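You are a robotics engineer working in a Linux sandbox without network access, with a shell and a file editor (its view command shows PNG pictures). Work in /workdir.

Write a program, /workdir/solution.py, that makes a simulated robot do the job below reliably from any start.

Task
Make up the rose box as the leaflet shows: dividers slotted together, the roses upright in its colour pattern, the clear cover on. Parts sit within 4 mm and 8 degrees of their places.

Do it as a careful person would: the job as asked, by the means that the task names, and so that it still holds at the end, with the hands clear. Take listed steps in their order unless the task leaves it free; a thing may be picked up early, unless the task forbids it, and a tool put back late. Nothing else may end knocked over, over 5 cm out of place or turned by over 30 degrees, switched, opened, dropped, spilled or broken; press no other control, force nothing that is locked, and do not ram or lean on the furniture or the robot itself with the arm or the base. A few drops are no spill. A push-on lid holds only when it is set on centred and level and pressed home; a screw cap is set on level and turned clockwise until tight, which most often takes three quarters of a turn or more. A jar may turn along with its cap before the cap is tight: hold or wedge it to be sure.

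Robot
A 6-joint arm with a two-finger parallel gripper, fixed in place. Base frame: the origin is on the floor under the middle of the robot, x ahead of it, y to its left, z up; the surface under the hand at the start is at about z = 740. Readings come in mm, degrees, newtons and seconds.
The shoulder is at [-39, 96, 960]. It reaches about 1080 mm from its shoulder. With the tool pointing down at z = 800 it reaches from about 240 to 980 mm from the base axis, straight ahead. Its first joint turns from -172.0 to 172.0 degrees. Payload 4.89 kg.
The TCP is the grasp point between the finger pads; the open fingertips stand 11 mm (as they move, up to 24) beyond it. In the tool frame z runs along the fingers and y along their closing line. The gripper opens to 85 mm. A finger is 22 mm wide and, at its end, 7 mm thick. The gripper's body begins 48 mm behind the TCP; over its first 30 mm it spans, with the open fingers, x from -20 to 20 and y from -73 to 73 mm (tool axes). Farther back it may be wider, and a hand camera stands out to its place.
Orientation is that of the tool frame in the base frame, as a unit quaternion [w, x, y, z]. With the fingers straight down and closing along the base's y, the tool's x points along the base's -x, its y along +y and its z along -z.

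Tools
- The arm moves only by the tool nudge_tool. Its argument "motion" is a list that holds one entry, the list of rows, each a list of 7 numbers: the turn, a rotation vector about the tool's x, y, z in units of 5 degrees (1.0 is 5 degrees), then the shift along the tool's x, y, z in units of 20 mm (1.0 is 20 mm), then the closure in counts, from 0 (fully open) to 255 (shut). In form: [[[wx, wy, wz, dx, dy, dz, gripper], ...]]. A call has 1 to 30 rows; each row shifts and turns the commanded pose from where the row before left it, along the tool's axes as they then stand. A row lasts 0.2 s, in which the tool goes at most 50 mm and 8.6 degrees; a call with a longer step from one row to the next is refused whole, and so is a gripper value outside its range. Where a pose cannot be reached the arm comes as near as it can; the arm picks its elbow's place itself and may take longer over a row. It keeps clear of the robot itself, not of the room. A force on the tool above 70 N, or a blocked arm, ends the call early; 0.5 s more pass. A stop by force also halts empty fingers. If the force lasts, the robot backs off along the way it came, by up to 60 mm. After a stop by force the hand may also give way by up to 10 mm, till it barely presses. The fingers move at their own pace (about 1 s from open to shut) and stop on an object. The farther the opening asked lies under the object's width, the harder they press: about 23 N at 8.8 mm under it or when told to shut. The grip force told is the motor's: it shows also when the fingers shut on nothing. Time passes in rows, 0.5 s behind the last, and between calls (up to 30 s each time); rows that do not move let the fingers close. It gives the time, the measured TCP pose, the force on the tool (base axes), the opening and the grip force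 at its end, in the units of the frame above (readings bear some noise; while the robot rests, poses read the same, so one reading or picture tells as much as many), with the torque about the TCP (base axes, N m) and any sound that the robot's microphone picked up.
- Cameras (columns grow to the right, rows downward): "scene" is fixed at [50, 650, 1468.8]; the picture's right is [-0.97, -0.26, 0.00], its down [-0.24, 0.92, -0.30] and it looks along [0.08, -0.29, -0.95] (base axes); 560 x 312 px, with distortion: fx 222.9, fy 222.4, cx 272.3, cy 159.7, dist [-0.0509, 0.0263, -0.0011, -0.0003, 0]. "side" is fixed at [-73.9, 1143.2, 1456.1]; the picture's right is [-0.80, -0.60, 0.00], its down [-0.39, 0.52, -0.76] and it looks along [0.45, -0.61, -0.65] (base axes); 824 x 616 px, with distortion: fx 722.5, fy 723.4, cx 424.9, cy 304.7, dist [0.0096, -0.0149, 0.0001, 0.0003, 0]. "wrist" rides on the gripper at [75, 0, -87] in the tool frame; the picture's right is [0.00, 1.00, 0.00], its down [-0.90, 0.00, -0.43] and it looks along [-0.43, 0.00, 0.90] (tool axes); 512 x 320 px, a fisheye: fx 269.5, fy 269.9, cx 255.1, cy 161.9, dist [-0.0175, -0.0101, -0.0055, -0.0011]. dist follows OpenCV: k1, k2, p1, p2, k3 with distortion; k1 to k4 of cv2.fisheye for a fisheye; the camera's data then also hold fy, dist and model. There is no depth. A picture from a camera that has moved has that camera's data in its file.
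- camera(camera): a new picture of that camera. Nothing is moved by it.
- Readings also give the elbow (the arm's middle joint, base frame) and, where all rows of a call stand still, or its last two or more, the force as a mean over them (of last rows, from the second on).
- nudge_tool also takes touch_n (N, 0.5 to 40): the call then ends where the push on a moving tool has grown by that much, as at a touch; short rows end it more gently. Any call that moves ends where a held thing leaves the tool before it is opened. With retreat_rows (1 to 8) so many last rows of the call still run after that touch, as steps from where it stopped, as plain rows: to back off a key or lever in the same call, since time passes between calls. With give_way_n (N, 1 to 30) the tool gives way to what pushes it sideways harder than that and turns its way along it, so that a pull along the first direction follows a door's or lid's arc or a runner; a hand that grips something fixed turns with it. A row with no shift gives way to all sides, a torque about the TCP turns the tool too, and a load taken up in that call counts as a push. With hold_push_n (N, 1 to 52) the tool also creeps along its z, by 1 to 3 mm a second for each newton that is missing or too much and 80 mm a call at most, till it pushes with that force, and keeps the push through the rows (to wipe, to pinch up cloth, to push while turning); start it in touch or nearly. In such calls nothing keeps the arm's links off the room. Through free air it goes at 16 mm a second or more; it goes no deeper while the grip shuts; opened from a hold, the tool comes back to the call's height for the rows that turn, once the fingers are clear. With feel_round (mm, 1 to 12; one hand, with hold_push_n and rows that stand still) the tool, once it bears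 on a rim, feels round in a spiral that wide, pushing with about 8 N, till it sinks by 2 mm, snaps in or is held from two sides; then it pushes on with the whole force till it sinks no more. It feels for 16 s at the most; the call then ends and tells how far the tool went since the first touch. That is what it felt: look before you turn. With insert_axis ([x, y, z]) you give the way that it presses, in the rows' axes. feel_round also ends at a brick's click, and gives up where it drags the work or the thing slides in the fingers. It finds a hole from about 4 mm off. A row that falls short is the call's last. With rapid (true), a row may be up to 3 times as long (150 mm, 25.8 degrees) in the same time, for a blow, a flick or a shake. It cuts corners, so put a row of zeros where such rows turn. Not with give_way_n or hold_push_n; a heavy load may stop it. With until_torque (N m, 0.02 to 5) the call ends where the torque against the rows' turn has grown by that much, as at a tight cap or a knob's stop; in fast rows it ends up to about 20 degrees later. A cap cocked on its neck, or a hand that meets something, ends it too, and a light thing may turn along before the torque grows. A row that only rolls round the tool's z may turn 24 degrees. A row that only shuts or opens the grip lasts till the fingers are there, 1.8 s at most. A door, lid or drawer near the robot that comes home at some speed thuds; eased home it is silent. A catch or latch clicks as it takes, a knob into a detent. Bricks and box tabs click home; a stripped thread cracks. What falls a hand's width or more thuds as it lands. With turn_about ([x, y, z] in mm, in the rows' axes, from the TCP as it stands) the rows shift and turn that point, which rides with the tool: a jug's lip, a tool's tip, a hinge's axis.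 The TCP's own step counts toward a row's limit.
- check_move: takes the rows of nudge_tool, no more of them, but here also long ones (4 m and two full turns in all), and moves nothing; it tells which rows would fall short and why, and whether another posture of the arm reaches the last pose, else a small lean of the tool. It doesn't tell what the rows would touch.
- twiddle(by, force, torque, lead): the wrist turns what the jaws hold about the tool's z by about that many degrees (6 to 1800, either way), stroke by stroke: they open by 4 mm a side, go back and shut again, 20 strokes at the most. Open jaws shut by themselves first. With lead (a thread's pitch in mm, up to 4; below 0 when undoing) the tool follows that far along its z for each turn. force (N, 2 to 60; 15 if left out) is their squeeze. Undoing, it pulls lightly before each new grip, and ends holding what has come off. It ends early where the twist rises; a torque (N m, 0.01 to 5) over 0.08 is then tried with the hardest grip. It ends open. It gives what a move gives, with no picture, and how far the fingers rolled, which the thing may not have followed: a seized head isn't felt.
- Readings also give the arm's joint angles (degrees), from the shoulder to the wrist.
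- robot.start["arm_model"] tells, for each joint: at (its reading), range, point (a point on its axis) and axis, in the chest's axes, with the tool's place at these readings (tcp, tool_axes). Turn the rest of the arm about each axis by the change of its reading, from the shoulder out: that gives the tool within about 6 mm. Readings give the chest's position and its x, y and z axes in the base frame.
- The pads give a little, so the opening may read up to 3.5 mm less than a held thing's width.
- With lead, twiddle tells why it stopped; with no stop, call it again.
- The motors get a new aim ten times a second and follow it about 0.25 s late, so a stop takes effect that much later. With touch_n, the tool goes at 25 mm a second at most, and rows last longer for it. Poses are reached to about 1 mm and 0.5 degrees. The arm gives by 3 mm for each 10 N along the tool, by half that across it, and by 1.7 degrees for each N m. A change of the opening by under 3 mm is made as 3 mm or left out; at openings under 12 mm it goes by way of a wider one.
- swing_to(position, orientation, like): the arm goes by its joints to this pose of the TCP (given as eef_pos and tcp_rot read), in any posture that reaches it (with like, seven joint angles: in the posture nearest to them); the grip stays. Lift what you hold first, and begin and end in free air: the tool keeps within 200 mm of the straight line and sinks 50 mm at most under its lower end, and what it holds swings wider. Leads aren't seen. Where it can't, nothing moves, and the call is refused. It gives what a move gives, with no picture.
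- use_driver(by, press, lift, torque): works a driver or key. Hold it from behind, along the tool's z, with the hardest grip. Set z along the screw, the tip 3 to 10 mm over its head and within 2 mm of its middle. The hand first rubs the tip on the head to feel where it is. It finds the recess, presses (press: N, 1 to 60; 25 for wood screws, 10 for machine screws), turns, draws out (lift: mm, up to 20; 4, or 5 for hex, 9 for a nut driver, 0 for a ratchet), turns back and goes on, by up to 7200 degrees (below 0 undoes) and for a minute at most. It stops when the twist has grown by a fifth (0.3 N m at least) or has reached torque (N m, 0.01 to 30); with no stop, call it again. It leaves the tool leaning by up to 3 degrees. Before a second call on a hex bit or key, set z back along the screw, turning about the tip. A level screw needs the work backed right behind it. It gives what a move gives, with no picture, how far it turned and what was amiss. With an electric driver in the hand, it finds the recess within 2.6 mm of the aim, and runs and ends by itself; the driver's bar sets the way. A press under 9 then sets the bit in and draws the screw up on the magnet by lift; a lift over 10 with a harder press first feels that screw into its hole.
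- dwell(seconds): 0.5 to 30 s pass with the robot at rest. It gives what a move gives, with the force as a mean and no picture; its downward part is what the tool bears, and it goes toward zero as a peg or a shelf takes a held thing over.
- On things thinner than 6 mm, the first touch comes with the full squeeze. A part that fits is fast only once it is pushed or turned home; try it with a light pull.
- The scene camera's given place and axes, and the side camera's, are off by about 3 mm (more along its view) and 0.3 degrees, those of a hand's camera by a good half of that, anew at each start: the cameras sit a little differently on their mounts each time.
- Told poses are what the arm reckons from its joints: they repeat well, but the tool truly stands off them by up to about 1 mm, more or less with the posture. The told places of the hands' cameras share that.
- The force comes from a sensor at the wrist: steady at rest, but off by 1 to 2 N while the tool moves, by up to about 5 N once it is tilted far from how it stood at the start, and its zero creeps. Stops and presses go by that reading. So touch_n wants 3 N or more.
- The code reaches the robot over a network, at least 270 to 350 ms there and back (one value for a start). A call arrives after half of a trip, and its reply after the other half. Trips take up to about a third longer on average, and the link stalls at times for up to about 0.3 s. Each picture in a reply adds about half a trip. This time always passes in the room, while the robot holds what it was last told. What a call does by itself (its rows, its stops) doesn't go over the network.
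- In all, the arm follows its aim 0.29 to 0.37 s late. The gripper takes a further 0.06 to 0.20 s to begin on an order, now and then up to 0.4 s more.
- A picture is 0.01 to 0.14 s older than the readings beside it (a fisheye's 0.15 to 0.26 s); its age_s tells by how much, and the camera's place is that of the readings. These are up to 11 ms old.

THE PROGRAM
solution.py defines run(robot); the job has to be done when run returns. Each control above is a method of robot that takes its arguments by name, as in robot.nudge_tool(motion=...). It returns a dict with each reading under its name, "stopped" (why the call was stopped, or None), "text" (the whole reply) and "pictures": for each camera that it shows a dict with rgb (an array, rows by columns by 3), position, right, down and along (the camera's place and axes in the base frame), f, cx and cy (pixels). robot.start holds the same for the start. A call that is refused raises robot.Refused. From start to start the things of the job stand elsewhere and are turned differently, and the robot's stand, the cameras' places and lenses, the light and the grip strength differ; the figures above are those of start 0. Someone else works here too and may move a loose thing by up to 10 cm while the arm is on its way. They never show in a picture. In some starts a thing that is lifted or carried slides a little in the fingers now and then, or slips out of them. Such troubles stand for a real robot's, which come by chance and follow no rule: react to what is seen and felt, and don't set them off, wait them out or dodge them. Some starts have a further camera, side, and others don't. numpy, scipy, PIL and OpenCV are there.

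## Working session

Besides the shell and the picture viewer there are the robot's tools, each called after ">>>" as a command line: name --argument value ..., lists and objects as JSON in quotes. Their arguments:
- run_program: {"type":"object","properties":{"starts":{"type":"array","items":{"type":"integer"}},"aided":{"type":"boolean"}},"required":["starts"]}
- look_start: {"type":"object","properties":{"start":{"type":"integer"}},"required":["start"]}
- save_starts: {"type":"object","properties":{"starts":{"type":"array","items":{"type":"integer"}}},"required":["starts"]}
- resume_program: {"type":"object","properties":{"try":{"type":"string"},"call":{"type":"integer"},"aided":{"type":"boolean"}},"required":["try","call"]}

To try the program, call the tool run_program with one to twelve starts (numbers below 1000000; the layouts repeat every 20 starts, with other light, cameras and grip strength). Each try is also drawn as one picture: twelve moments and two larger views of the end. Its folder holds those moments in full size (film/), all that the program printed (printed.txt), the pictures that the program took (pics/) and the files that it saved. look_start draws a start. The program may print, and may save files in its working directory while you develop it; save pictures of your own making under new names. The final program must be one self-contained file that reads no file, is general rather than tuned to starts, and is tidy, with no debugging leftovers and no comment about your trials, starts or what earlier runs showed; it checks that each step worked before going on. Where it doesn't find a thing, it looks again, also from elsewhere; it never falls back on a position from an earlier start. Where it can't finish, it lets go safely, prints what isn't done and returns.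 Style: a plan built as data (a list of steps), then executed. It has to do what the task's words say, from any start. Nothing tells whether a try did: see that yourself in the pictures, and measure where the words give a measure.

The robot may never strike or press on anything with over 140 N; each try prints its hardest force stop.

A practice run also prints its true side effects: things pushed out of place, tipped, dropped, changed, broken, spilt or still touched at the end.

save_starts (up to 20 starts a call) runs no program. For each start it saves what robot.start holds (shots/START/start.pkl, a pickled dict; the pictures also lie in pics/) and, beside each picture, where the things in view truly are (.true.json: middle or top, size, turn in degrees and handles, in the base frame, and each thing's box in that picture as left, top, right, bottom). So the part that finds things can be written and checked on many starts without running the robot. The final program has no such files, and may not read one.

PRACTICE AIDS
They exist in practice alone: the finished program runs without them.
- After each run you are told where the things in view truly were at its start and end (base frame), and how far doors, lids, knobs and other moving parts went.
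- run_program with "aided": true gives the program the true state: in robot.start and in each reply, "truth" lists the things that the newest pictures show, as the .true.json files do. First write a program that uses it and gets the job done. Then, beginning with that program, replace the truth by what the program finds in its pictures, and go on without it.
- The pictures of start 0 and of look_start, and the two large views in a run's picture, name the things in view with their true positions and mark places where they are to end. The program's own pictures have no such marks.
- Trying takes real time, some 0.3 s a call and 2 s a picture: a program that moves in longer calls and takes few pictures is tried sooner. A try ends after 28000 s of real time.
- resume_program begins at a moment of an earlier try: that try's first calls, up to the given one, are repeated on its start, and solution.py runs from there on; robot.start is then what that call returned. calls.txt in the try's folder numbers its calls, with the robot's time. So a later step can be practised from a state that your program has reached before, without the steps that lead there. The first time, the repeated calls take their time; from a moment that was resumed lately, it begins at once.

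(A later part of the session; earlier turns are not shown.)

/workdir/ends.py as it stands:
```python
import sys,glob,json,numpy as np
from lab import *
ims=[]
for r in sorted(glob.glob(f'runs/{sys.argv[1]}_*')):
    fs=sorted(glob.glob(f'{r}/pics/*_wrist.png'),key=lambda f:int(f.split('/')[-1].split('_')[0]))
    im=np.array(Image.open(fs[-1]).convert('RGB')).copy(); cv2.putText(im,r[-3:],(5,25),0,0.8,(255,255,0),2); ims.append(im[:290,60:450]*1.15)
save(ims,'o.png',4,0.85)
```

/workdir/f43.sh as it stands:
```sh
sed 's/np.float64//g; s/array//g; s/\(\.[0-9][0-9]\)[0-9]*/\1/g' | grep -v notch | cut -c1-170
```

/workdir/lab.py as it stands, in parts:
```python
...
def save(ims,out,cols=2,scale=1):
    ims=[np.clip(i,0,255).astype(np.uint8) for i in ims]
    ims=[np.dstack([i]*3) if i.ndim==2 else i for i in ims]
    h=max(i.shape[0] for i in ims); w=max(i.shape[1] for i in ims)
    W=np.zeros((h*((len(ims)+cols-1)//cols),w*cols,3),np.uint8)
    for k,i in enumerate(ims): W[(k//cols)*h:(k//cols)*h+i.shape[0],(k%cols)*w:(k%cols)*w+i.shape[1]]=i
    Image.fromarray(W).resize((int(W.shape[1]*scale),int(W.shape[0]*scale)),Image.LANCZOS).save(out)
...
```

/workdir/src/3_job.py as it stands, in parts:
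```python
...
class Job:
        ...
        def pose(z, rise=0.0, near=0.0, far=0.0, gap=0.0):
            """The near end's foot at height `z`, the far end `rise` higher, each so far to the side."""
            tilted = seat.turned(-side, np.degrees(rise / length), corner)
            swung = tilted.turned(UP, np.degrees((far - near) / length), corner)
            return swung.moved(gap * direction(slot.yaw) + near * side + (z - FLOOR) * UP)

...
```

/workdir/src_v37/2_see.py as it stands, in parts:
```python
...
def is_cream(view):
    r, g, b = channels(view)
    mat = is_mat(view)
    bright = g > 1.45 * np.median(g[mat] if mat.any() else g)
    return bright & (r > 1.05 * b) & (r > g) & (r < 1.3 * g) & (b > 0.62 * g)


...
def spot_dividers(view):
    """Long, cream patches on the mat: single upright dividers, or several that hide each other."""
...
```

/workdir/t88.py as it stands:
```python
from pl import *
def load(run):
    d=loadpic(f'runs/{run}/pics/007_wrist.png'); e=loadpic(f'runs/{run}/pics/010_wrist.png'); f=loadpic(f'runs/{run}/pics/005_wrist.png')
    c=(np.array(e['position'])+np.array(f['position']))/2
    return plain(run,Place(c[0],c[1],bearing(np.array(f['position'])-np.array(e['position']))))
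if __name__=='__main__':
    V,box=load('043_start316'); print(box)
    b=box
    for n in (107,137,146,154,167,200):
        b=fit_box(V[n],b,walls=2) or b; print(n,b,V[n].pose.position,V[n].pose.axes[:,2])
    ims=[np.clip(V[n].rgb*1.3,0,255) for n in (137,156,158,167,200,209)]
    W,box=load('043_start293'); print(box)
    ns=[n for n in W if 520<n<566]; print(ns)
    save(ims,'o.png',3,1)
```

```bash
cd /workdir; python3 ends.py 045; cp o.png o1.png; cat > t95.py <<'E'
from t88 import *
V,box=load('045_start309'); print(box, list(V)[:30])
ns=list(V)
ims=[np.array(Image.open(f'runs/045_start309/pics/{n:03d}_wrist.png').convert('RGB')) for n in ns[8:14]]
ims+=[is_cream(V[n])*255 for n in ns[11:14]]
save(ims,'o.png',3,1)
for n in ns[5:22]: print(n,V[n].pose.position.round(),spot_dividers(V[n]))
E
python3 t95.py | sed 's/np.float64//g; s/\(\.[0-9]\)[0-9]*/\1/g' | cut -c1-420; sed -n 1,82p src/2_see.py; sed -n '/^def spot_dividers/,/^def fit_top_edge/p' src/2_see.py
```

```text
Place(x=(524.5), y=(425.1), yaw=(89.8)) [2, 5, 7, 10, 12, 15, 17, 19, 22, 24, 27, 29, 32, 34, 36, 39, 41, 43, 46, 48, 51, 53, 56, 58, 61, 63, 65, 68, 70, 73]
15 [444. 110. 961.] []
17 [444. 290. 960.] []
19 [445. 470. 961.] [Blob(place=Place(x=534.3, y=704.5, yaw=90.0), length=181.0, width=19.0), Blob(place=Place(x=560.7, y=706.6, yaw=89.5), length=177.0, width=18.7), Blob(place=Place(x=322.1, y=719.3, yaw=71.8), length=158.6, width=93.6)]
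22 [446. 649. 960.] [Blob(place=Place(x=612.4, y=686.0, yaw=87.9), length=187.4, width=21.8), Blob(place=Place(x=561.5, y=701.6, yaw=93.1), length=159.9, width=17.3), Blob(place=Place(x=587.7, y=685.4, yaw=90.0), length=128.0, width=13.0), Blob(place=Place(x=533.7, y=708.9, yaw=90.0), length=173.0, width=19.0)]
24 [433. 803. 960.] [Blob(place=Place(x=559.2, y=732.9, yaw=90.0), length=125.9, width=18.9), Blob(place=Place(x=531.7, y=736.4, yaw=90.0), length=121.0, width=22.0)]
27 [598. 424. 900.] []
29 [611. 661. 910.] [Blob(place=Place(x=565.3, y=710.8, yaw=89.2), length=174.0, width=6.8), Blob(place=Place(x=590.6, y=709.8, yaw=90.0), length=172.0, width=8.0)]
32 [565. 686. 910.] [Blob(place=Place(x=538.1, y=710.5, yaw=89.2), length=173.0, width=9.8), Blob(place=Place(x=564.5, y=709.5, yaw=90.0), length=173.0, width=11.0), Blob(place=Place(x=588.5, y=709.5, yaw=90.0), length=173.0, width=13.0), Blob(place=Place(x=352.5, y=737.5, yaw=105.9), length=99.9, width=48.6)]
34 [498. 686. 910.] [Blob(place=Place(x=611.0, y=672.6, yaw=89.1), length=156.0, width=18.2), Blob(place=Place(x=639.0, y=688.0, yaw=90.0), length=188.9, width=15.9), Blob(place=Place(x=560.5, y=709.0, yaw=90.0), length=173.0, width=15.0), Blob(place=Place(x=587.1, y=707.9, yaw=93.2), length=170.8, width=17.7), Blob(place=Place(x=535.0, y=709.0, yaw=90.0), length=171.0, width=16.0)]
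36 [694. 637. 910.] [Blob(place=Place(x=539.6, y=688.2, yaw=90.0), length=128.9, width=5.9), Blob(place=Place(x=566.1, y=671.7, yaw=90.0), length=96.0, width=5.0)]
39 [540. 663. 910.] [Blob(place=Place(x=640.5, y=659.4, yaw=90.0), length=130.0, width=12.0), Blob(place=Place(x=344.5, y=704.9, yaw=90.0), length=175.0, width=52.0), Blob(place=Place(x=537.5, y=710.4, yaw=90.0), length=174.0, width=10.0), Blob(place=Place(x=563.0, y=709.9, yaw=90.0), length=173.0, width=13.0), Blob(place=Place(x=587.5, y=709.4, yaw=90.0), length=174.0, width=14.0)]
41 [534. 679. 911.] [Blob(place=Place(x=640.7, y=667.3, yaw=89.5), length=146.0, width=12.9), Blob(place=Place(x=344.0, y=713.8, yaw=91.3), length=191.7, width=55.0), Blob(place=Place(x=563.2, y=710.2, yaw=90.0), length=174.0, width=13.0), Blob(place=Place(x=587.2, y=710.2, yaw=90.0), length=174.0, width=15.0), Blob(place=Place(x=537.2, y=710.7, yaw=90.0), length=173.0, width=11.0)]
43 [345. 687. 911.] [Blob(place=Place(x=580.3, y=710.3, yaw=89.4), length=232.3, width=136.5)]
46 [542. 685. 911.] [Blob(place=Place(x=640.2, y=670.4, yaw=90.0), length=152.0, width=12.0), Blob(place=Place(x=336.5, y=702.4, yaw=82.9), length=215.2, width=63.7), Blob(place=Place(x=537.2, y=710.4, yaw=90.0), length=174.0, width=10.0), Blob(place=Place(x=563.7, y=709.9, yaw=90.0), length=173.0, width=13.0), Blob(place=Place(x=588.2, y=710.4, yaw=90.0), length=174.0, width=14.0)]
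48 [413. 667. 910.] [Blob(place=Place(x=598.8, y=678.8, yaw=90.0), length=169.9, width=44.9), Blob(place=Place(x=531.3, y=670.8, yaw=90.0), length=98.0, width=22.0), Blob(place=Place(x=560.3, y=682.3, yaw=90.0), length=120.9, width=15.9)]
51 [600. 653. 910.] [Blob(place=Place(x=540.8, y=721.1, yaw=90.0), length=195.0, width=6.0), Blob(place=Place(x=564.9, y=710.6, yaw=89.2), length=173.9, width=7.8), Blob(place=Place(x=590.3, y=710.1, yaw=90.0), length=173.0, width=9.0)]
53 [314. 697. 911.] [Blob(place=Place(x=598.7, y=668.8, yaw=165.5), length=192.2, width=143.0)]


# ---------------------------------------------------------------- colours

def channels(view, sigma=0.8):
    return np.moveaxis(blurred(view.rgb, sigma) + 4, -1, 0)


def is_blue(view, least):
    r, g, b = channels(view)
    return (b > (1 + least) * r) & (b > (1 + least / 4) * g) & (b > 30)


def is_mat(view):
    r, g, b = channels(view, 1.2)
    return (g > 1.22 * r) & (g > 1.04 * b) & (b > 0.6 * g)


def is_cream(view):
    r, g, b = channels(view)
    mat = is_mat(view)
    bright = g > 1.45 * np.median(g[mat] if mat.any() else g)
    return bright & (r > 1.05 * b) & (r > g) & (r < 1.3 * g) & (b > 0.62 * g)


def is_grey(view):
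    r, g, b = channels(view, 1.2)
    return (np.abs(r / g - 0.97) < 0.11) & (np.abs(b / g - 1.02) < 0.09) & (g > 35)


def is_cup(view):
    r, g, b = channels(view)
    return (g > 1.4 * r) & (g > 2 * b)


def is_petal(view, colour):
    """White petals, or else red and pink ones alike."""
    r, g, b = channels(view)
    if colour == "white":
        return (r > 1.07 * b + 2) & (r > 0.98 * g) & (r < 1.3 * g + 3) & (b > 0.58 * g) & (g > 25)
    return (r > np.minimum(1.5 * g, g + 50)) & (r > 1.15 * b) & (b > 0.9 * g - 3) & (r > 9)


def is_pale(view):
    """Within the box: white petals in any light, and board."""
    r, g, b = channels(view)
    return (r > 0.95 * b) & (r > 0.9 * g) & (r < 1.3 * g + 3) & (g > 25)


def is_ground(view):
    """The box, the table and the mat, also where that glares."""
    r, g, b = channels(view, 1.2)
    return (g > 1.12 * r) & (b > 0.6 * g) | is_grey(view)


def is_yellow(view):
    r, g, b = channels(view)
    return (g > 1.75 * b) & (r > g) & (r < 1.75 * g) & (g > 35)


def measure_tint(views, box):
    """The colour cast of the hand's camera: roughly from the floor of the box, then from the grey table beside it."""
    def colours(z, *ranges):
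        points = np.concatenate([box.pose(z).at(block_points(((-90, 90), across, (0, 0)), 5)) for across in ranges])
        return np.concatenate([view.sample(blurred(view.rgb, 1.2), points)[view.sample(view.clear, points) > 0.9]
                               for view in views])

    rough = np.median(colours(FLOOR, (-50, 50)), 0) / BOX_COLOUR
    beside = colours(TABLE, (-205, -160), (160, 205))
    grey = beside[np.ptp(beside / rough, axis=1) < 0.18 * beside[:, 1] / rough[1]]
    tint = np.median(grey, 0) if len(grey) > 100 else rough
    return tint / tint.mean()


def warmth(view):
    """An image in which board stands out, in light or shade, from the mat and from the box."""
    return view.rgb[..., 0] - 0.6 * view.rgb[..., 2]


def yellowness(view):
    r, g, b = np.moveaxis(view.rgb, -1, 0)
    return np.maximum(np.minimum(r, 1.25 * g) - b - 10, 0)
def spot_dividers(view):
    """Long, cream patches on the mat: single upright dividers, or several that hide each other."""
    grid, found = Grid(view.position, 400, 1.0), []
    points = grid.at(MAT + DIVIDER_HEIGHT)
    along, across = grid.stencil(6, view.pose.heading)
    cream = view.sample(is_cream(view) * view.clear, points) > 0.5
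    cream = morphed(cream, cv2.MORPH_CLOSE, (np.abs(across) < 0.75) & (np.abs(along) < 6.1))
    green = view.sample(is_mat(view), points)
    _, labels, stats, _ = cv2.connectedComponentsWithStats(cream)
    for label in np.flatnonzero(stats[1:, cv2.CC_STAT_AREA] > 200) + 1:
        patch = labels == label
        (x, y), sizes, yaw = cv2.minAreaRect(np.float32(grid.xy[patch]))
        if 90 < max(sizes) < LONG + 40 and min(sizes) < 160 and green[grown(patch, 61) & ~patch].mean() > 0.08:
            found.append(Blob(Place(x, y, yaw if sizes[0] > sizes[1] else yaw + 90), max(sizes), min(sizes)))
    return found


def fit_top_edge(view, guess, top, reach, leeway):
```

View /workdir/o1.png

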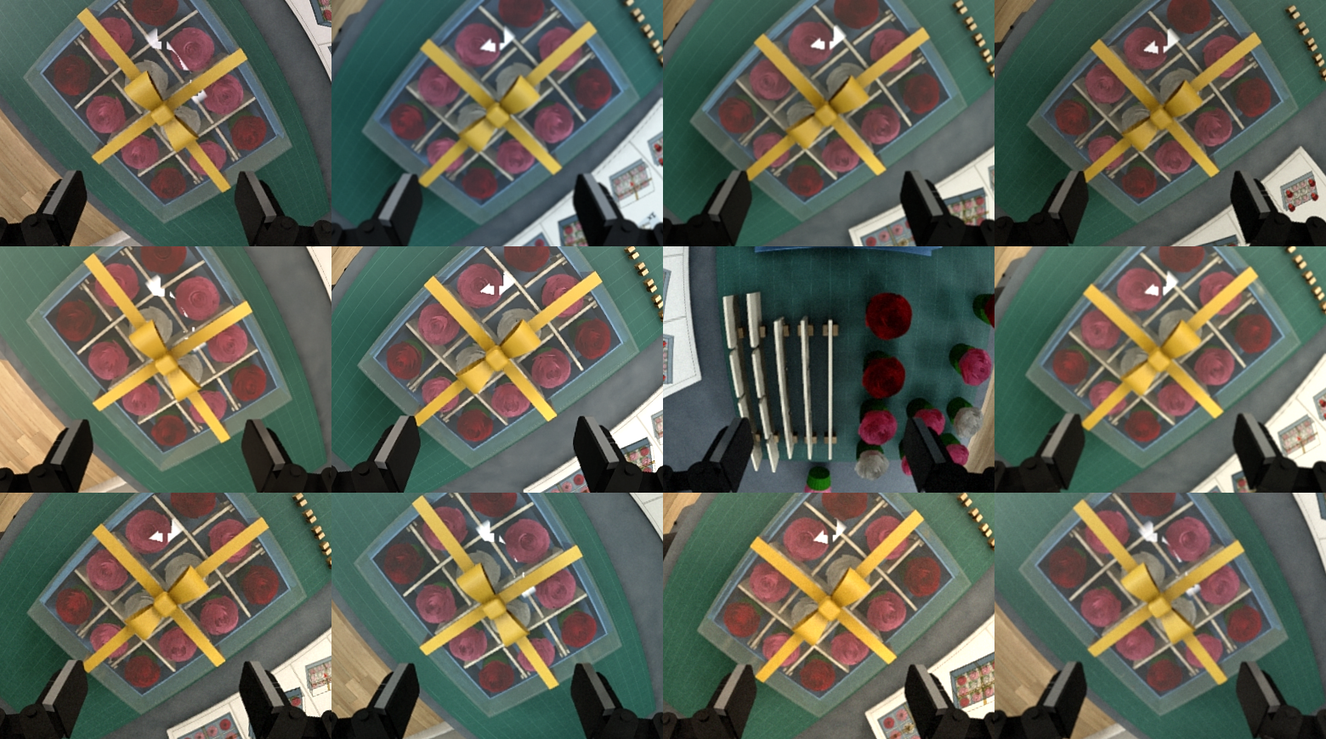

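View /workdir/o.png

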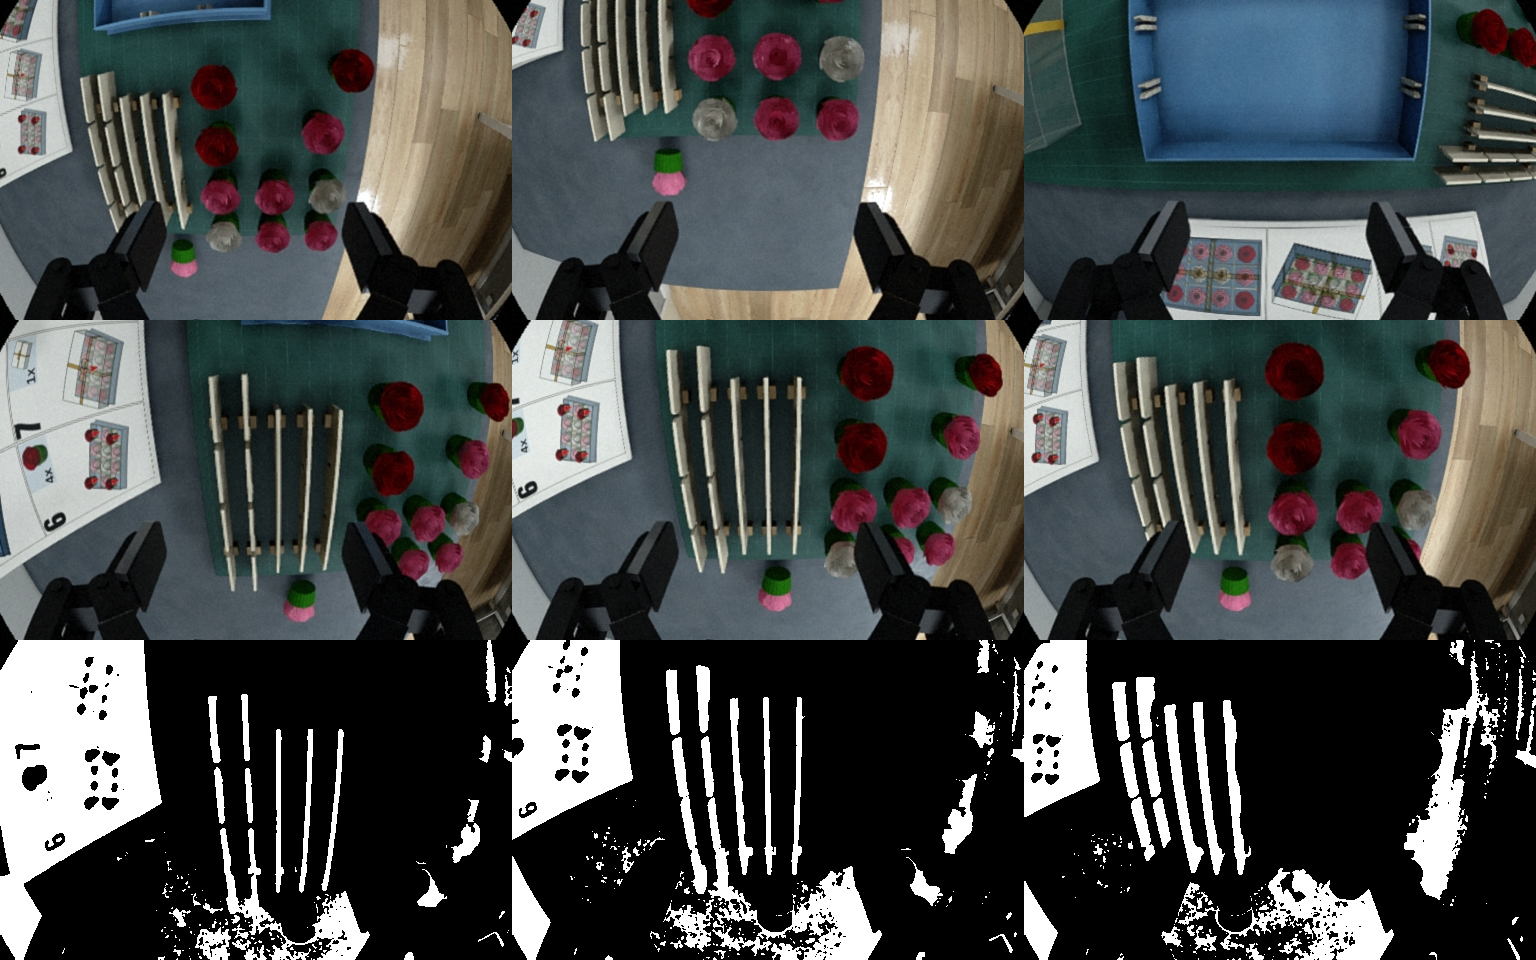

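```bash
cd /workdir && ls && cmp solution.py final_v37.py && echo same && wc -l src/*.py && grep -n "is_cream" -n src/*.py
```

```text
__pycache__
a.pkl
a.txt
all38.sh
b.pkl
b.txt
boxes.py
build.sh
e1.py
e10.py
e2.py
e3.py
e4.py
e5.py
e6.py
e7.py
e8.py
e9.py
ed.py
edge0.npy
edge1.npy
ends.py
exp.sh
exp_head.py
exp_scen.py
f43.sh
final.sh
final_v36.py
final_v37.py
fitlab.py
geo.py
grips.py
kin.py
lab.py
mont.py
moves.py
new_see.py
o.png
o1.png
o2.png
p298.pkl
pics
pl.py
plates.py
replay.py
rl.py
runs
shots
show.sh
solution.py
src
src_v12
src_v21
src_v31
src_v32
src_v33
src_v34
src_v35
src_v36
src_v37
start0
t1.py
t2.py
t20.py
t21.py
t22.py
t23.py
t24.py
t25.py
t26.py
t27.py
t28.py
t3.py
t30.py
t31.py
t32.py
t33.py
t34.py
t35.py
t36.py
t37.py
t38.py
t39.py
t4.py
t40.py
t41.py
t42.py
t43.py
t44.py
t45.py
t46.py
t47.py
t48.py
t49.py
t5.py
t50.py
t51.py
t52.py
t53.py
t54.py
t55.py
t56.py
t57.py
t58.py
t59.py
t6.py
t60.py
t61.py
t62.py
t63.py
t64.py
t65.py
t66.py
t67.py
t68.py
t69.py
t7.py
t70.py
t71.py
t72.py
t73.py
t74.py
t75.py
t76.py
t77.py
t78.py
t79.py
t8.py
t80.py
t81.py
t82.py
t83.py
t84.py
t85.py
t86.py
t87.py
t88.py
t89.py
t9.py
t90.py
t91.py
t92.py
t93.py
t94.py
t95.py
unused.py
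v
same
   629 src/1_core.py
   539 src/2_see.py
   982 src/3_job.py
     8 src/4_exp.py
    37 src/7_rack.py
    37 src/8_inject.py
    37 src/9_dev.py
  2269 total
src/2_see.py:19:def is_cream(view):
src/2_see.py:155:    cream = view.sample(is_cream(view) * view.clear, points) > 0.5
```

```bash
cd /workdir && cat src/2_see.py
```

```text
# ---------------------------------------------------------------- colours

def channels(view, sigma=0.8):
    return np.moveaxis(blurred(view.rgb, sigma) + 4, -1, 0)


def is_blue(view, least):
    r, g, b = channels(view)
    return (b > (1 + least) * r) & (b > (1 + least / 4) * g) & (b > 30)


def is_mat(view):
    r, g, b = channels(view, 1.2)
    return (g > 1.22 * r) & (g > 1.04 * b) & (b > 0.6 * g)


def is_cream(view):
    r, g, b = channels(view)
    mat = is_mat(view)
    bright = g > 1.45 * np.median(g[mat] if mat.any() else g)
    return bright & (r > 1.05 * b) & (r > g) & (r < 1.3 * g) & (b > 0.62 * g)


def is_grey(view):
    r, g, b = channels(view, 1.2)
    return (np.abs(r / g - 0.97) < 0.11) & (np.abs(b / g - 1.02) < 0.09) & (g > 35)


def is_cup(view):
    r, g, b = channels(view)
    return (g > 1.4 * r) & (g > 2 * b)


def is_petal(view, colour):
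    """White petals, or else red and pink ones alike."""
    r, g, b = channels(view)
    if colour == "white":
        return (r > 1.07 * b + 2) & (r > 0.98 * g) & (r < 1.3 * g + 3) & (b > 0.58 * g) & (g > 25)
    return (r > np.minimum(1.5 * g, g + 50)) & (r > 1.15 * b) & (b > 0.9 * g - 3) & (r > 9)


def is_pale(view):
    """Within the box: white petals in any light, and board."""
    r, g, b = channels(view)
    return (r > 0.95 * b) & (r > 0.9 * g) & (r < 1.3 * g + 3) & (g > 25)


def is_ground(view):
    """The box, the table and the mat, also where that glares."""
    r, g, b = channels(view, 1.2)
    return (g > 1.12 * r) & (b > 0.6 * g) | is_grey(view)


def is_yellow(view):
    r, g, b = channels(view)
    return (g > 1.75 * b) & (r > g) & (r < 1.75 * g) & (g > 35)


def measure_tint(views, box):
    """The colour cast of the hand's camera: roughly from the floor of the box, then from the grey table beside it."""
    def colours(z, *ranges):
        points = np.concatenate([box.pose(z).at(block_points(((-90, 90), across, (0, 0)), 5)) for across in ranges])
        return np.concatenate([view.sample(blurred(view.rgb, 1.2), points)[view.sample(view.clear, points) > 0.9]
                               for view in views])

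    rough = np.median(colours(FLOOR, (-50, 50)), 0) / BOX_COLOUR
    beside = colours(TABLE, (-205, -160), (160, 205))
    grey = beside[np.ptp(beside / rough, axis=1) < 0.18 * beside[:, 1] / rough[1]]
    tint = np.median(grey, 0) if len(grey) > 100 else rough
    return tint / tint.mean()


def warmth(view):
    """An image in which board stands out, in light or shade, from the mat and from the box."""
    return view.rgb[..., 0] - 0.6 * view.rgb[..., 2]


def yellowness(view):
    r, g, b = np.moveaxis(view.rgb, -1, 0)
    return np.maximum(np.minimum(r, 1.25 * g) - b - 10, 0)


# ---------------------------------------------------------------- the box

def rim_lines(box):
    a, b = RIM_HALF
    return ([Band(box.at(6 - a, s * b, RIM), box.at(a - 6, s * b, RIM)) for s in (-1, 1)]
            + [Band(box.at(s * a, 6 - b, RIM), box.at(s * a, b - 6, RIM)) for s in (-1, 1)])


def spot_box(views, centre):
    """Roughly where blue patches of the box's size lie within green, the likeliest first."""
    grid, found = Grid(centre, 1100, 6), []
    for view, least in product(views, (0.4, 0.2)):
        points = grid.at((MAT + RIM) / 2)
        blue = morphed(view.sample(is_blue(view, least), points) > 0.5, cv2.MORPH_OPEN)
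        green = view.sample(is_mat(view), points)
        count, labels, stats, _ = cv2.connectedComponentsWithStats(blue)
        for label in range(1, count):
            share = stats[label, cv2.CC_STAT_AREA] * grid.cell ** 2 / (4 * RIM_HALF[0] * RIM_HALF[1])
            if 0.2 < share < 2.5:
                patch = labels == label
                found.append((green[grown(patch, 13) & ~patch].mean() * min(share, 1), grid.xy[patch].mean(0)))
    points = [point for score, point in sorted(found, key=lambda entry: -entry[0]) if score > 0.04]
    return [point for index, point in enumerate(points) if all(apart(point, other) > 60 for other in points[:index])]


def search_box(view, centre):
    """The box's place from its bright rim, anywhere near a point."""
    grid = Grid(centre, 300, 2.0)
    light = view.rgb.mean(2)
    ridge = cv2.morphologyEx(blurred(light, 0.6), cv2.MORPH_TOPHAT, np.ones((5, 5))) / (light + 20)
    ridge = np.minimum(ridge, 0.15) * is_blue(view, 0.1)
    ridge = blurred(view.sample(ridge, grid.at(RIM)), 1.2)

    def outline(along, across):
        return np.abs(np.maximum(np.abs(along) - RIM_HALF[0], np.abs(across) - RIM_HALF[1])) < 1.5

    return grid.best_match(ridge, 150, outline, np.arange(0, 180, 2.0))[1]


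def fit_box(view, guess, walls=3):
    """The box's place near a guess, or None where the view doesn't show so many walls there."""
    values, support = fit_bands([view], [view.rgb.mean(2)], lambda v: rim_lines(Place(*v)), guess, WALL,
                                (5, 2, 1.2), [20, 20, 10])
    if min(support[:2].max(), support[2:].max()) >= 4 * walls and np.sum(support >= 8) >= walls:
        return Place(*values)
    return None


def fit_mount(views, guess):
    """The box's place together with the error of the hand's camera on its mount, or None."""
    def remount(values):
        for view in views:
            view.remount(values[3:])

    spread = [30, 30, 10, 2, 2, 2, 0.1, 0.1, 0.1]
    values, support = fit_bands(views, [view.rgb.mean(2) for view in views], lambda v: rim_lines(Place(*v[:3])),
                                [*guess, *np.zeros(6)], WALL, (6, 2.5, 1.2), spread, remount)
    return (Place(*values[:3]), values[3:]) if np.sort(support)[1] >= 12 * len(views) else None


# ---------------------------------------------------------------- the dividers

Blob = namedtuple("Blob", "place length width")


def spot_dividers(view):
    """Long, cream patches on the mat: single upright dividers, or several that hide each other."""
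    grid, found = Grid(view.position, 400, 1.0), []
    points = grid.at(MAT + DIVIDER_HEIGHT)
    along, across = grid.stencil(6, view.pose.heading)
    cream = view.sample(is_cream(view) * view.clear, points) > 0.5
    cream = morphed(cream, cv2.MORPH_CLOSE, (np.abs(across) < 0.75) & (np.abs(along) < 6.1))
    green = view.sample(is_mat(view), points)
    _, labels, stats, _ = cv2.connectedComponentsWithStats(cream)
    for label in np.flatnonzero(stats[1:, cv2.CC_STAT_AREA] > 200) + 1:
        patch = labels == label
        (x, y), sizes, yaw = cv2.minAreaRect(np.float32(grid.xy[patch]))
        if 90 < max(sizes) < LONG + 40 and min(sizes) < 160 and green[grown(patch, 61) & ~patch].mean() > 0.08:
            found.append(Blob(Place(x, y, yaw if sizes[0] > sizes[1] else yaw + 90), max(sizes), min(sizes)))
    return found


def fit_top_edge(view, guess, top, reach, leeway):
    """The line of a divider's top edge over the stretch `reach`; its place along it is kept."""
    def lines(values):
        place = guess.shifted(0, *values)
        return [Band(place.at(reach[0], 0, top), place.at(reach[1], 0, top))]

    values, support = fit_bands([view], [warmth(view)], lines, [0, 0], DIVIDER_THICKNESS, (leeway, 1.5), [20, 10])
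    return guess.shifted(0, *values) if support[0] >= 0.5 * (reach[1] - reach[0]) / 4 else None


def edge_profile(view, place, top, steps):
    """The brightness along a divider's top edge, as a share of the usual."""
    points = place.at(0, 0, top) + steps[:, None, None] * direction(place.yaw) \
        + np.array([-0.5, 0, 0.5])[:, None] * direction(place.yaw + 90)
    seen = view.sample(np.ones(view.rgb.shape[:2]), points).min(1) > 0.99
    profile = view.sample(warmth(view), points).mean(1)
    return profile / max(np.percentile(profile, 80), 1), seen


def fit_near_end(view, place, length, top, leeway):
    """The divider's place from the end that points against its yaw, or None."""
    steps = np.arange(-leeway - 4, leeway + 12, 0.1) - length / 2
    profile, seen = edge_profile(view, place, top, steps)
    slope = gaussian_filter1d(profile, 5, order=1) * 10 * (gaussian_filter1d(seen * 1.0, 5) > 0.99)
    strong = np.flatnonzero(slope > max(0.7 * slope.max(), 0.08))
    if not len(strong):
        return None
    last = strong[strong > strong[-1] - 15]
    return place.shifted(steps[last[slope[last].argmax()]] + length / 2)


def board_votes(view, box, cover):
    """Above 0 where a picture shows a divider's board, below 0 where it shows the ground, 0 where it can't tell."""
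    r, g, b = channels(view, 0.5)
    (u, v), height = np.add(RIM_HALF, WALL / 2), (FLOOR, RIM)
    walls = view.outline(box.pose(), *[((-u, u), sorted((s * v, s * (v - WALL))), height) for s in (-1, 1)],
                         *[(sorted((s * u, s * (u - WALL))), (-v, v), height) for s in (-1, 1)])
    inside = view.outline(box.pose(RIM), ((-u, u), (-v, v), (0, 0))) > 0
    tan = np.where(inside, b < 1.35 * r, (r > 1.08 * b) & (r > g) & (g > 20)) & (r < 1.36 * g) & (b > 0.48 * g)
    ground, petals = (r < 1.08 * g) & ~tan & ~is_cup(view) & (walls == 0), is_petal(view, "red")
    fringe = tan & grown(ground, 5) & (r < 0.6 * cv2.dilate(r, np.ones((5, 5))))
    on_table = view.outline(box.pose(MAT), ((-600, 600), (BACK, FRONT), (0, 0)))
    if cover:
        on_table *= 1 - view.outline(cover.pose(MAT), [(-half, half) for half in COVER_HALF] + [(0, COVER_HEIGHT)])
    return (on_table * (tan & ~fringe & ~grown(petals, 5)) - 2 * (ground | fringe) - 0.2 * (petals & ~tan)) * view.clear


def guess_plates(worth, corner, cell, generator, count=40000):
    """The poses at which a short divider covers the most worth in a block of cells: any, then upright ones."""
    hull = np.argwhere(worth >= 3) * cell + corner
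    a, b = hull[generator.integers(len(hull), size=(2, 5 * count))]
    keep = np.flatnonzero(np.abs(np.linalg.norm(a - b, axis=1) - 0.65 * SHORT) < 0.35 * SHORT)[:count]
    probes = np.array([[x, 0, z] for x in np.linspace(-0.47, 0.47, 12) * SHORT for z in (-13, 0, 13)])
    for free in (1, 0):
        middles = (a + b)[keep] / 2 * [1, 1, free] + (1 - free) * (MAT + FLOOR + DIVIDER_HEIGHT) / 2 * UP
        along = (b - a)[keep] * [1, 1, free] + 1e-6
        normal = np.cross(generator.normal(size=along.shape) * free + UP, along)
        axes = np.stack([along, normal, np.cross(along, normal)], -1)
        axes /= np.linalg.norm(axes, axis=1, keepdims=True)
        cells = (np.round((middles + axes @ probe - corner) / cell).astype(int) for probe in probes)
        score = sum(worth[tuple(np.clip(at, 0, np.array(worth.shape) - 1).T)] for at in cells)
        for _ in range(2 if free else 4):
            best = score.argmax()
            yield Pose(middles[best], axes[best])
            score[np.linalg.norm((middles - middles[best]) @ axes[best] / [60, 9, 9], axis=1) < 1] = -999


def spot_plates(views, box, cover, known, generator):
    """The dividers in the views besides the known ones, however they lie.

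    Each in turn is fitted to the board that those before it leave unexplained. One that is still
    missing then may stand hidden at the edge of a fallen one.
    """
    boards, frame = [np.float32(board_votes(view, box, cover)) for view in views], box.pose()
    low, cell, worth = np.array([-400, BACK, TABLE]), 3.0, np.zeros((294, 127, 34), np.int16)
    cells = np.argwhere(worth == 0).astype(np.int16)

    def count(votes, test):
        """For each of the cells, the number of views whose vote passes the test."""
        votes = [cv2.dilate(vote, np.ones((3, 3))) for vote in votes]
        parts = (frame.at(low + cell * part) for part in np.array_split(cells, 30))
        return np.concatenate([sum(test(view.sample(vote, part)) for view, vote in zip(views, votes))
                               for part in parts])

    def unexplained(plates):
        outlines = (sum(view.outline(plate.pose, plate.block) for plate in known + plates) for view in views)
        return [np.where(outline, np.minimum(board, 0), board) for outline, board in zip(outlines, boards)]

    def fit(votes, guess, slack, rounds, free=False):
        """The merit of the best plate near a guess, and that plate; an upright one stays so unless it is free."""
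        part = patches(guess.block, 9), [blurred(vote, 0.7) for vote in votes]
        spread = [slack, 2, *((2, 12, 2) if free or not guess.upright else (0, 0, 0)), 1.5]
        pose, total, share = match_shape(views, [part], guess.pose, spread, rounds, 150)
        lowest = pose.at(block_points(guess.block, LONG))[:, 2].min()
        possible = lowest > TABLE - 2 and box.local(pose.position)[1] > BACK + 10
        return total * abs(share) * possible, guess._replace(pose=pose)

    worth.flat = -np.minimum(count(boards, lambda vote: vote < -1), 3)
    cells = cells[worth.ravel() == 0]
    u, v, z = (low + cell * cells).T
    cells = cells[(np.abs(np.maximum(np.abs(u) - RIM_HALF[0], np.abs(v) - RIM_HALF[1])) > 8) | (z > RIM - 6)]
    plates = []
    while left := Counter({LONG: 2, SHORT: 3}) - Counter(plate.length for plate in known + plates):
        votes = unexplained(plates)
        worth[tuple(cells.T)] = np.minimum(count(votes, lambda vote: vote > 0.3), 5)
        if np.sum(worth >= 3) < 100:
            break
        _, best = max((fit(votes, Plate(Pose(frame.at(guess.position), frame.axes @ guess.axes), SHORT), 8, 8)
                        for guess in guess_plates(worth, low, cell, generator)), key=itemgetter(0))
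        merit, plate = max((fit(votes, best._replace(length=length), 20, 12) for length in left), key=itemgetter(0))
        note("   plate", merit, 0, plate.length, box.local(plate.pose.position), plate.pose.position[2])
        if merit < (1500 if plate.upright else 2500):
            break
        plates.append(plate)
    for index in [*range(len(plates))] * 2:
        _, plates[index] = fit(unexplained(plates[:index] + plates[index + 1:]), plates[index], 3, 12, free=True)
    edges = [plate.pose.varied([0, 0, side * (DIVIDER_HEIGHT / 2 - 2), 0, 0, 0]).place.pose(MAT + DIVIDER_HEIGHT / 2)
             for plate in plates if not plate.upright for side in (-1, 1)]
    hidden = [fit(boards, Plate(pose, length), 0, 0) for pose in edges for length in left
              if all(plate.distance(pose.position) > 8 for plate in plates if plate.upright)]
    note("   hidden", left, [(m, box.local(p.pose.position)) for m, p in hidden])
    plates = [right_way_up(views, plate) for plate in plates]
    return plates + [plate for merit, plate in sorted(hidden, key=itemgetter(0))[-1:] if merit > 500]


def right_way_up(views, plate):
    """The plate with its z to the edge that belongs on top, which the notches tell where it lies rather flat."""
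    places, side = NOTCHES[plate.length]
    steps = np.arange(-9, 9.5)

    def evidence(candidate):
        if abs(candidate.pose.axes[2, 2]) > 0.75:
            return candidate.pose.axes[2, 2]
        points = candidate.pose.at([[[x + step, 0, side * z] for x in places for z in (6, 9, 12)] for step in steps])
        profile = 0.0
        for view in views:
            sight = view.position - plate.pose.position
            shown = (view.sample(view.clear, points) > 0.9).all(0)
            light = np.log(view.sample(view.rgb[..., 0], points) + 10)
            profile += (light * shown).sum(1) * (sight @ plate.pose.axes[:, 1] / (sight @ sight)) ** 2
        note("   notch", 1e4 * np.max(np.minimum(profile[:-10], profile[10:]) - profile[5:-5]))
        return np.max(np.minimum(profile[:-10], profile[10:]) - profile[5:-5])

    return max(plate, plate.turned_over(), key=evidence)


# ---------------------------------------------------------------- the roses

class Rose(namedtuple("Rose", "colour head axis")):
    """A rose, with the middle of its head and the way from its foot to that."""

    @property
    def tilt(self):
        return np.degrees(np.arccos(np.clip(self.axis[2], -1, 1)))


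def across_sight(view, point):
    """Two unit vectors that span the plane across the line of sight to a point."""
    sight = (point - view.position) / np.linalg.norm(point - view.position)
    first = np.cross(sight, view.axes[1])
    return np.array([first, np.cross(sight, first)]) / np.linalg.norm(first)


def fit_head(view, colour, point):
    """The middle of the head seen about `point`, at the height of that point, or None."""
    petals, height = blurred(is_petal(view, colour), 0.7), point[2]
    angles, radii = np.radians(np.arange(0, 360, 6)), np.arange(0, 34, 0.25)
    spokes = np.stack([np.cos(angles), np.sin(angles)], -1)
    for _ in range(4):
        plane = across_sight(view, point)
        points = point + radii[None, :, None] * (spokes @ plane)[:, None]
        inside = gaussian_filter1d(view.sample(petals, points), 4, axis=1) > 0.5
        ends = np.cumsum(np.where(inside, 1.0, -2.0), 1).argmax(1)
        seen = view.sample(view.clear, points)[np.arange(len(ends)), np.minimum(ends + 6, len(radii) - 1)] > 0.9
        edge = (spokes * radii[ends, None])[seen & (ends > 8) & (ends < len(radii) - 6)]
        if len(edge) < 30:
            return None
        fit = least_squares(lambda v: np.linalg.norm(edge - v[:2], axis=1) - v[2], [0, 0, HEAD_RADIUS],
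                            loss="cauchy", f_scale=1.5)
        sight = point + fit.x[:2] @ plane - view.position
        point = view.position + sight * (height - view.position[2]) / sight[2]
    return point if np.sum(np.abs(fit.fun) < 3) >= 36 and 14 < fit.x[2] < 29 else None


def heart(view, image, point):
    """The mean of an image over the middle of a head at `point`."""
    disc = np.array([radius * direction(angle)[:2] for radius in (4, 9, 13) for angle in range(0, 360, 15)])
    return view.sample(image, point + disc @ across_sight(view, point)).mean(0)


def upright_rose(view, head):
    red, green, blue = heart(view, view.rgb, head)
    return Rose("red" if green + blue < 0.22 * red else "pink" if red + blue > 2.33 * green else "white", head, UP)


def board_outline(view, box):
    """1 where the picture would show the dividers in the box."""
    height = (FLOOR, FLOOR + DIVIDER_HEIGHT + 1)
    return view.outline(box.pose(), *[((-LONG / 2, LONG / 2), (v - 3, v + 3), height) for v in NOTCHES[SHORT][0]],
                        *[((u - 3, u + 3), (-SHORT / 2, SHORT / 2), height) for u in NOTCHES[LONG][0]])


def fit_in_cell(view, box, middle):
    """The rose that stands in the cell about `middle`, or None. White counts less where it may be board."""
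    grid = Grid(middle, 34, 0.5)
    disc = np.float32(np.hypot(*grid.stencil(HEAD_RADIUS, 0)) < HEAD_RADIUS)

    def mean(image):
        from_above = view.sample(image, grid.at(middle[2] + 3))
        return cv2.filter2D(from_above, -1, disc / disc.sum(), borderType=cv2.BORDER_CONSTANT)

    for petals, weight in ((is_pale(view), 1 - 0.35 * board_outline(view, box)), (is_petal(view, "red"), 1)):
        if mean(petals).max() > 0.94:
            merit = mean(petals * weight)
            return upright_rose(view, np.array([*grid.xy[merit > merit.max() - 0.004].mean(0), middle[2]]))
    return None


def spot_roses(view):
    """The roses that a view shows steeply from above, taken to stand upright on the mat."""
    grid, found = Grid(view.position, 260, 2.0), []
    points = grid.at(MAT + HEAD_HEIGHT)
    steep = np.linalg.norm(grid.xy - view.position[:2], axis=-1) < view.position[2] - MAT - HEAD_HEIGHT
    radius = np.hypot(*grid.stencil(34, 0))

    def mean(image, inner, outer):
        kernel = np.float32((radius >= inner) & (radius <= outer))
        return cv2.filter2D(view.sample(image, points), -1, kernel / kernel.sum())

    framed = mean(is_ground(view) | is_cup(view), 24, 33) > 0.25 * mean(view.clear, 24, 33)
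    for colour in ("white", "red"):
        petals = is_petal(view, colour) * view.clear
        merit = mean(petals, 0, 21) - mean(petals, 25, 31)
        peaks = (merit == cv2.dilate(merit, np.uint8(radius < 25))) & (merit > 0.25) & (mean(petals, 0, 9) > 0.85)
        for peak in zip(*np.nonzero(peaks & steep & framed)):
            head = fit_head(view, colour, points[peak])
            if head is not None and all(apart(head, other.head) > 15 for other in found):
                found.append(upright_rose(view, head))
    return found


def cross_sights(views, points):
    """The point nearest to the lines of sight to the given points, and how far it misses them."""
    sights = [(point - view.position) / np.linalg.norm(point - view.position) for view, point in zip(views, points)]
    normals = [np.eye(3) - np.outer(sight, sight) for sight in sights]
    point = np.linalg.solve(sum(normals), sum(normal @ view.position for normal, view in zip(normals, views)))
    return point, max(np.linalg.norm(normal @ (point - view.position)) for normal, view in zip(normals, views))


def ground_under(views, point):
    """The height of the mat or else of the table, whichever shows more all round a point."""
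    ring = np.array([Place(*point[:2], angle).at(22, 0, MAT) for angle in range(0, 360, 10)])
    votes = sum(view.sample((1.0 * is_mat(view) - is_grey(view)) * view.clear, ring).sum() for view in views)
    return MAT if votes >= 0 else TABLE


def rose_votes(view, colour, box):
    """The votes of a picture for the head of a rose of this colour, and those for its cup.

    White doesn't count where it may be the board of the dividers.
    """
    r, g, b = channels(view, 1.5) - 4
    cup, white, tinted = is_cup(view), is_petal(view, "white"), is_petal(view, "red")
    head = white if colour == "white" else tinted & ((g + b < 0.2 * r + 2) == (colour == "red"))
    against = np.where(white | tinted, 0.3, 1.0) * ~(head | cup)
    known = view.clear * (1 - board_outline(view, box) * (head & white))
    return [blurred((part - against) * known, 1.0) for part in (head, cup)]


@cache
def rose_shapes():
    """The head and the cup, from the middle of the head."""
    angles, (foot, brim) = np.linspace(0, np.pi, 9), CUP_RADII
    return (turned_patches(HEAD_RADIUS * np.sin(angles), 1 - 19 * np.cos(angles)),
            turned_patches([0, foot / 2, *np.linspace(foot, brim, 4), brim / 2, 0],
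                           CUP_HEIGHT * np.clip(np.arange(-2, 6) / 3, 0, 1) - HEAD_HEIGHT))


def match_rose(views, guess, box):
    """The rose about a guess, however it is tilted, or None."""
    parts = list(zip(rose_shapes(), zip(*(rose_votes(view, guess.colour, box) for view in views))))
    starts = [np.eye(3)] + [turn(direction(azimuth), 75) for azimuth in range(0, 360, 60)]
    rough = max((match_shape(views, parts, Pose(guess.head, axes), [4, 4, 4, 20, 20, 0], 4, 100) for axes in starts),
                key=lambda match: match[1] * (1 + 0.04 * match[0].axes[2, 2]))
    pose, _, share = match_shape(views, parts, rough[0], [4, 4, 4, 10, 10, 0], 10, 150)
    note("   rose match", pose.position, np.degrees(np.arccos(pose.axes[2, 2])), bearing(pose.axes[:, 2]), share)
    rose, cup = Rose(guess.colour, pose.position, pose.axes[:, 2]), pose.at(rose_shapes()[1][:, 0])
    cup_shows = np.mean([view.sample(is_cup(view), cup) for view in views]) > 0.08
    return rose if share > 0.68 and (cup_shows or rose.tilt < 45) else None


def spot_heads(views, box):
    """The roses whose heads show in several views at one point, at whatever height."""
    grid, heights = Grid(box.at(130, 40), 330, 3.0), np.arange(MAT + HEAD_RADIUS, RIM + 65, 5)
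    disc = np.float32(np.hypot(*grid.stencil(18, 0)) < 18)
    colours = ("white", "pink", "red")
    sums = np.zeros((len(heights), *grid.xy.shape[:2], 7), np.float32)
    for view in views:
        votes = np.dstack([rose_votes(view, colour, box)[0] for colour in colours])
        off = np.linalg.norm(grid.xy - view.position[:2], axis=-1, keepdims=True)
        for level, z in enumerate(heights):
            found = view.sample(np.dstack([view.clear, votes]), grid.at(z))
            means = cv2.filter2D(np.dstack([found, np.abs(found[..., 1:])]), -1, disc / disc.sum())
            sums[level] += means * (means[..., :1] > 0.9) * (off < 1.1 * (view.position[2] - z))
    shares = sums[..., 1:4] / np.maximum(sums[..., 4:], np.maximum(0.3 * sums[..., :1], 2))
    found = []
    while shares.max() > 0.75:
        level, row, column, colour = np.unravel_index(shares.argmax(), shares.shape)
        found.append(Rose(colours[colour], grid.at(heights[level])[row, column], UP))
        shares[:, np.linalg.norm(grid.xy - grid.xy[row, column], axis=-1) < 32, colour] = 0
    return found


# ---------------------------------------------------------------- the cover

BOW_BLOCK = ((-BOW / 2, BOW / 2), (-KNOT / 2, KNOT / 2), (0, BOW_HEIGHT))


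@cache
def ribbon_shape():
    """The bow and the ribbon on the cover's top, from the middle of that."""
    (a, b), strip = COVER_HALF, (-RIBBON / 2, RIBBON / 2)
    blocks = [BOW_BLOCK]
    for s in (-1, 1):
        blocks += [(sorted((s * BOW / 2, s * a)), strip, (0, 0)), (strip, sorted((s * KNOT / 2, s * b)), (0, 0))]
    return np.concatenate([patches(block, 6) for block in blocks])


def ribbon_bands(cover):
    """The ribbon's four arms on the top, then its four ends on the walls."""
    middle, (x, y, z) = cover.position, cover.axes.T
    arms = [(s * x, BOW / 2, COVER_HALF[0]) for s in (-1, 1)] + [(s * y, KNOT / 2, COVER_HALF[1]) for s in (-1, 1)]
    return ([Band(middle + way * (inner + 10), middle + way * (outer - 6), z) for way, inner, outer in arms]
            + [Band(middle + way * outer - 8 * z, middle + way * outer - (COVER_HEIGHT - 8) * z, way)
               for way, _, outer in arms])


def search_cover(views, centre, half):
    """The cover's place from the cross of its ribbon, or None."""
    grid = Grid(centre, half, 3.0)
    points = grid.at(MAT + COVER_HEIGHT)
    yellow = np.max([view.sample(is_yellow(view) * view.clear, points) for view in views], 0)

    def cross(along, across):
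        off_arms = [np.abs(side) + 99 * (np.abs(length) > limit)
                    for length, side, limit in ((along, across, COVER_HALF[0]), (across, along, COVER_HALF[1]))]
        off = np.minimum(*off_arms)
        bow = (np.abs(along) < BOW / 2) & (np.abs(across) < KNOT / 2 + 2)
        return np.where(bow | (off < RIBBON / 2), 1.0, -0.5 * ((off > 20) & (off < 30)))

    score, place = grid.best_match(yellow, 130, cross, np.arange(0, 180, 3.0))
    return place if score > 0.3 else None


def match_cover(views, guess):
    """Roughly the pose of the cover's top about a guess, however it is tilted, or None."""
    votes = [blurred((2.0 * is_yellow(view) - 1) * view.clear, 1.5) for view in views]
    pose, _, share = match_shape(views, [(ribbon_shape(), votes)], guess, [12, 12, 20, 10, 10, 6])
    note("   cover match", share)
    return pose if share > 0.3 else None


def fit_cover(views, *guesses):
    """The pose of the middle of the cover's top that the ribbon bears out best, near one of the guesses; or None."""
    def fit(guess):
        images = [np.where(view.clear > view.outline(guess, BOW_BLOCK), yellowness(view), np.nan) for view in views]
        values, support = fit_bands(views, images, lambda v: ribbon_bands(guess.varied(v)), np.zeros(6), RIBBON,
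                                    (6, 3, 2), [4, 4, 4, 2, 2, 2])
        note("   cover fit", values, support)
        return support.sum() * (min(support[:2].sum(), support[2:4].sum()) >= 6), guess.varied(values)

    support, pose = max(map(fit, guesses), key=itemgetter(0))
    return pose if support else None
```

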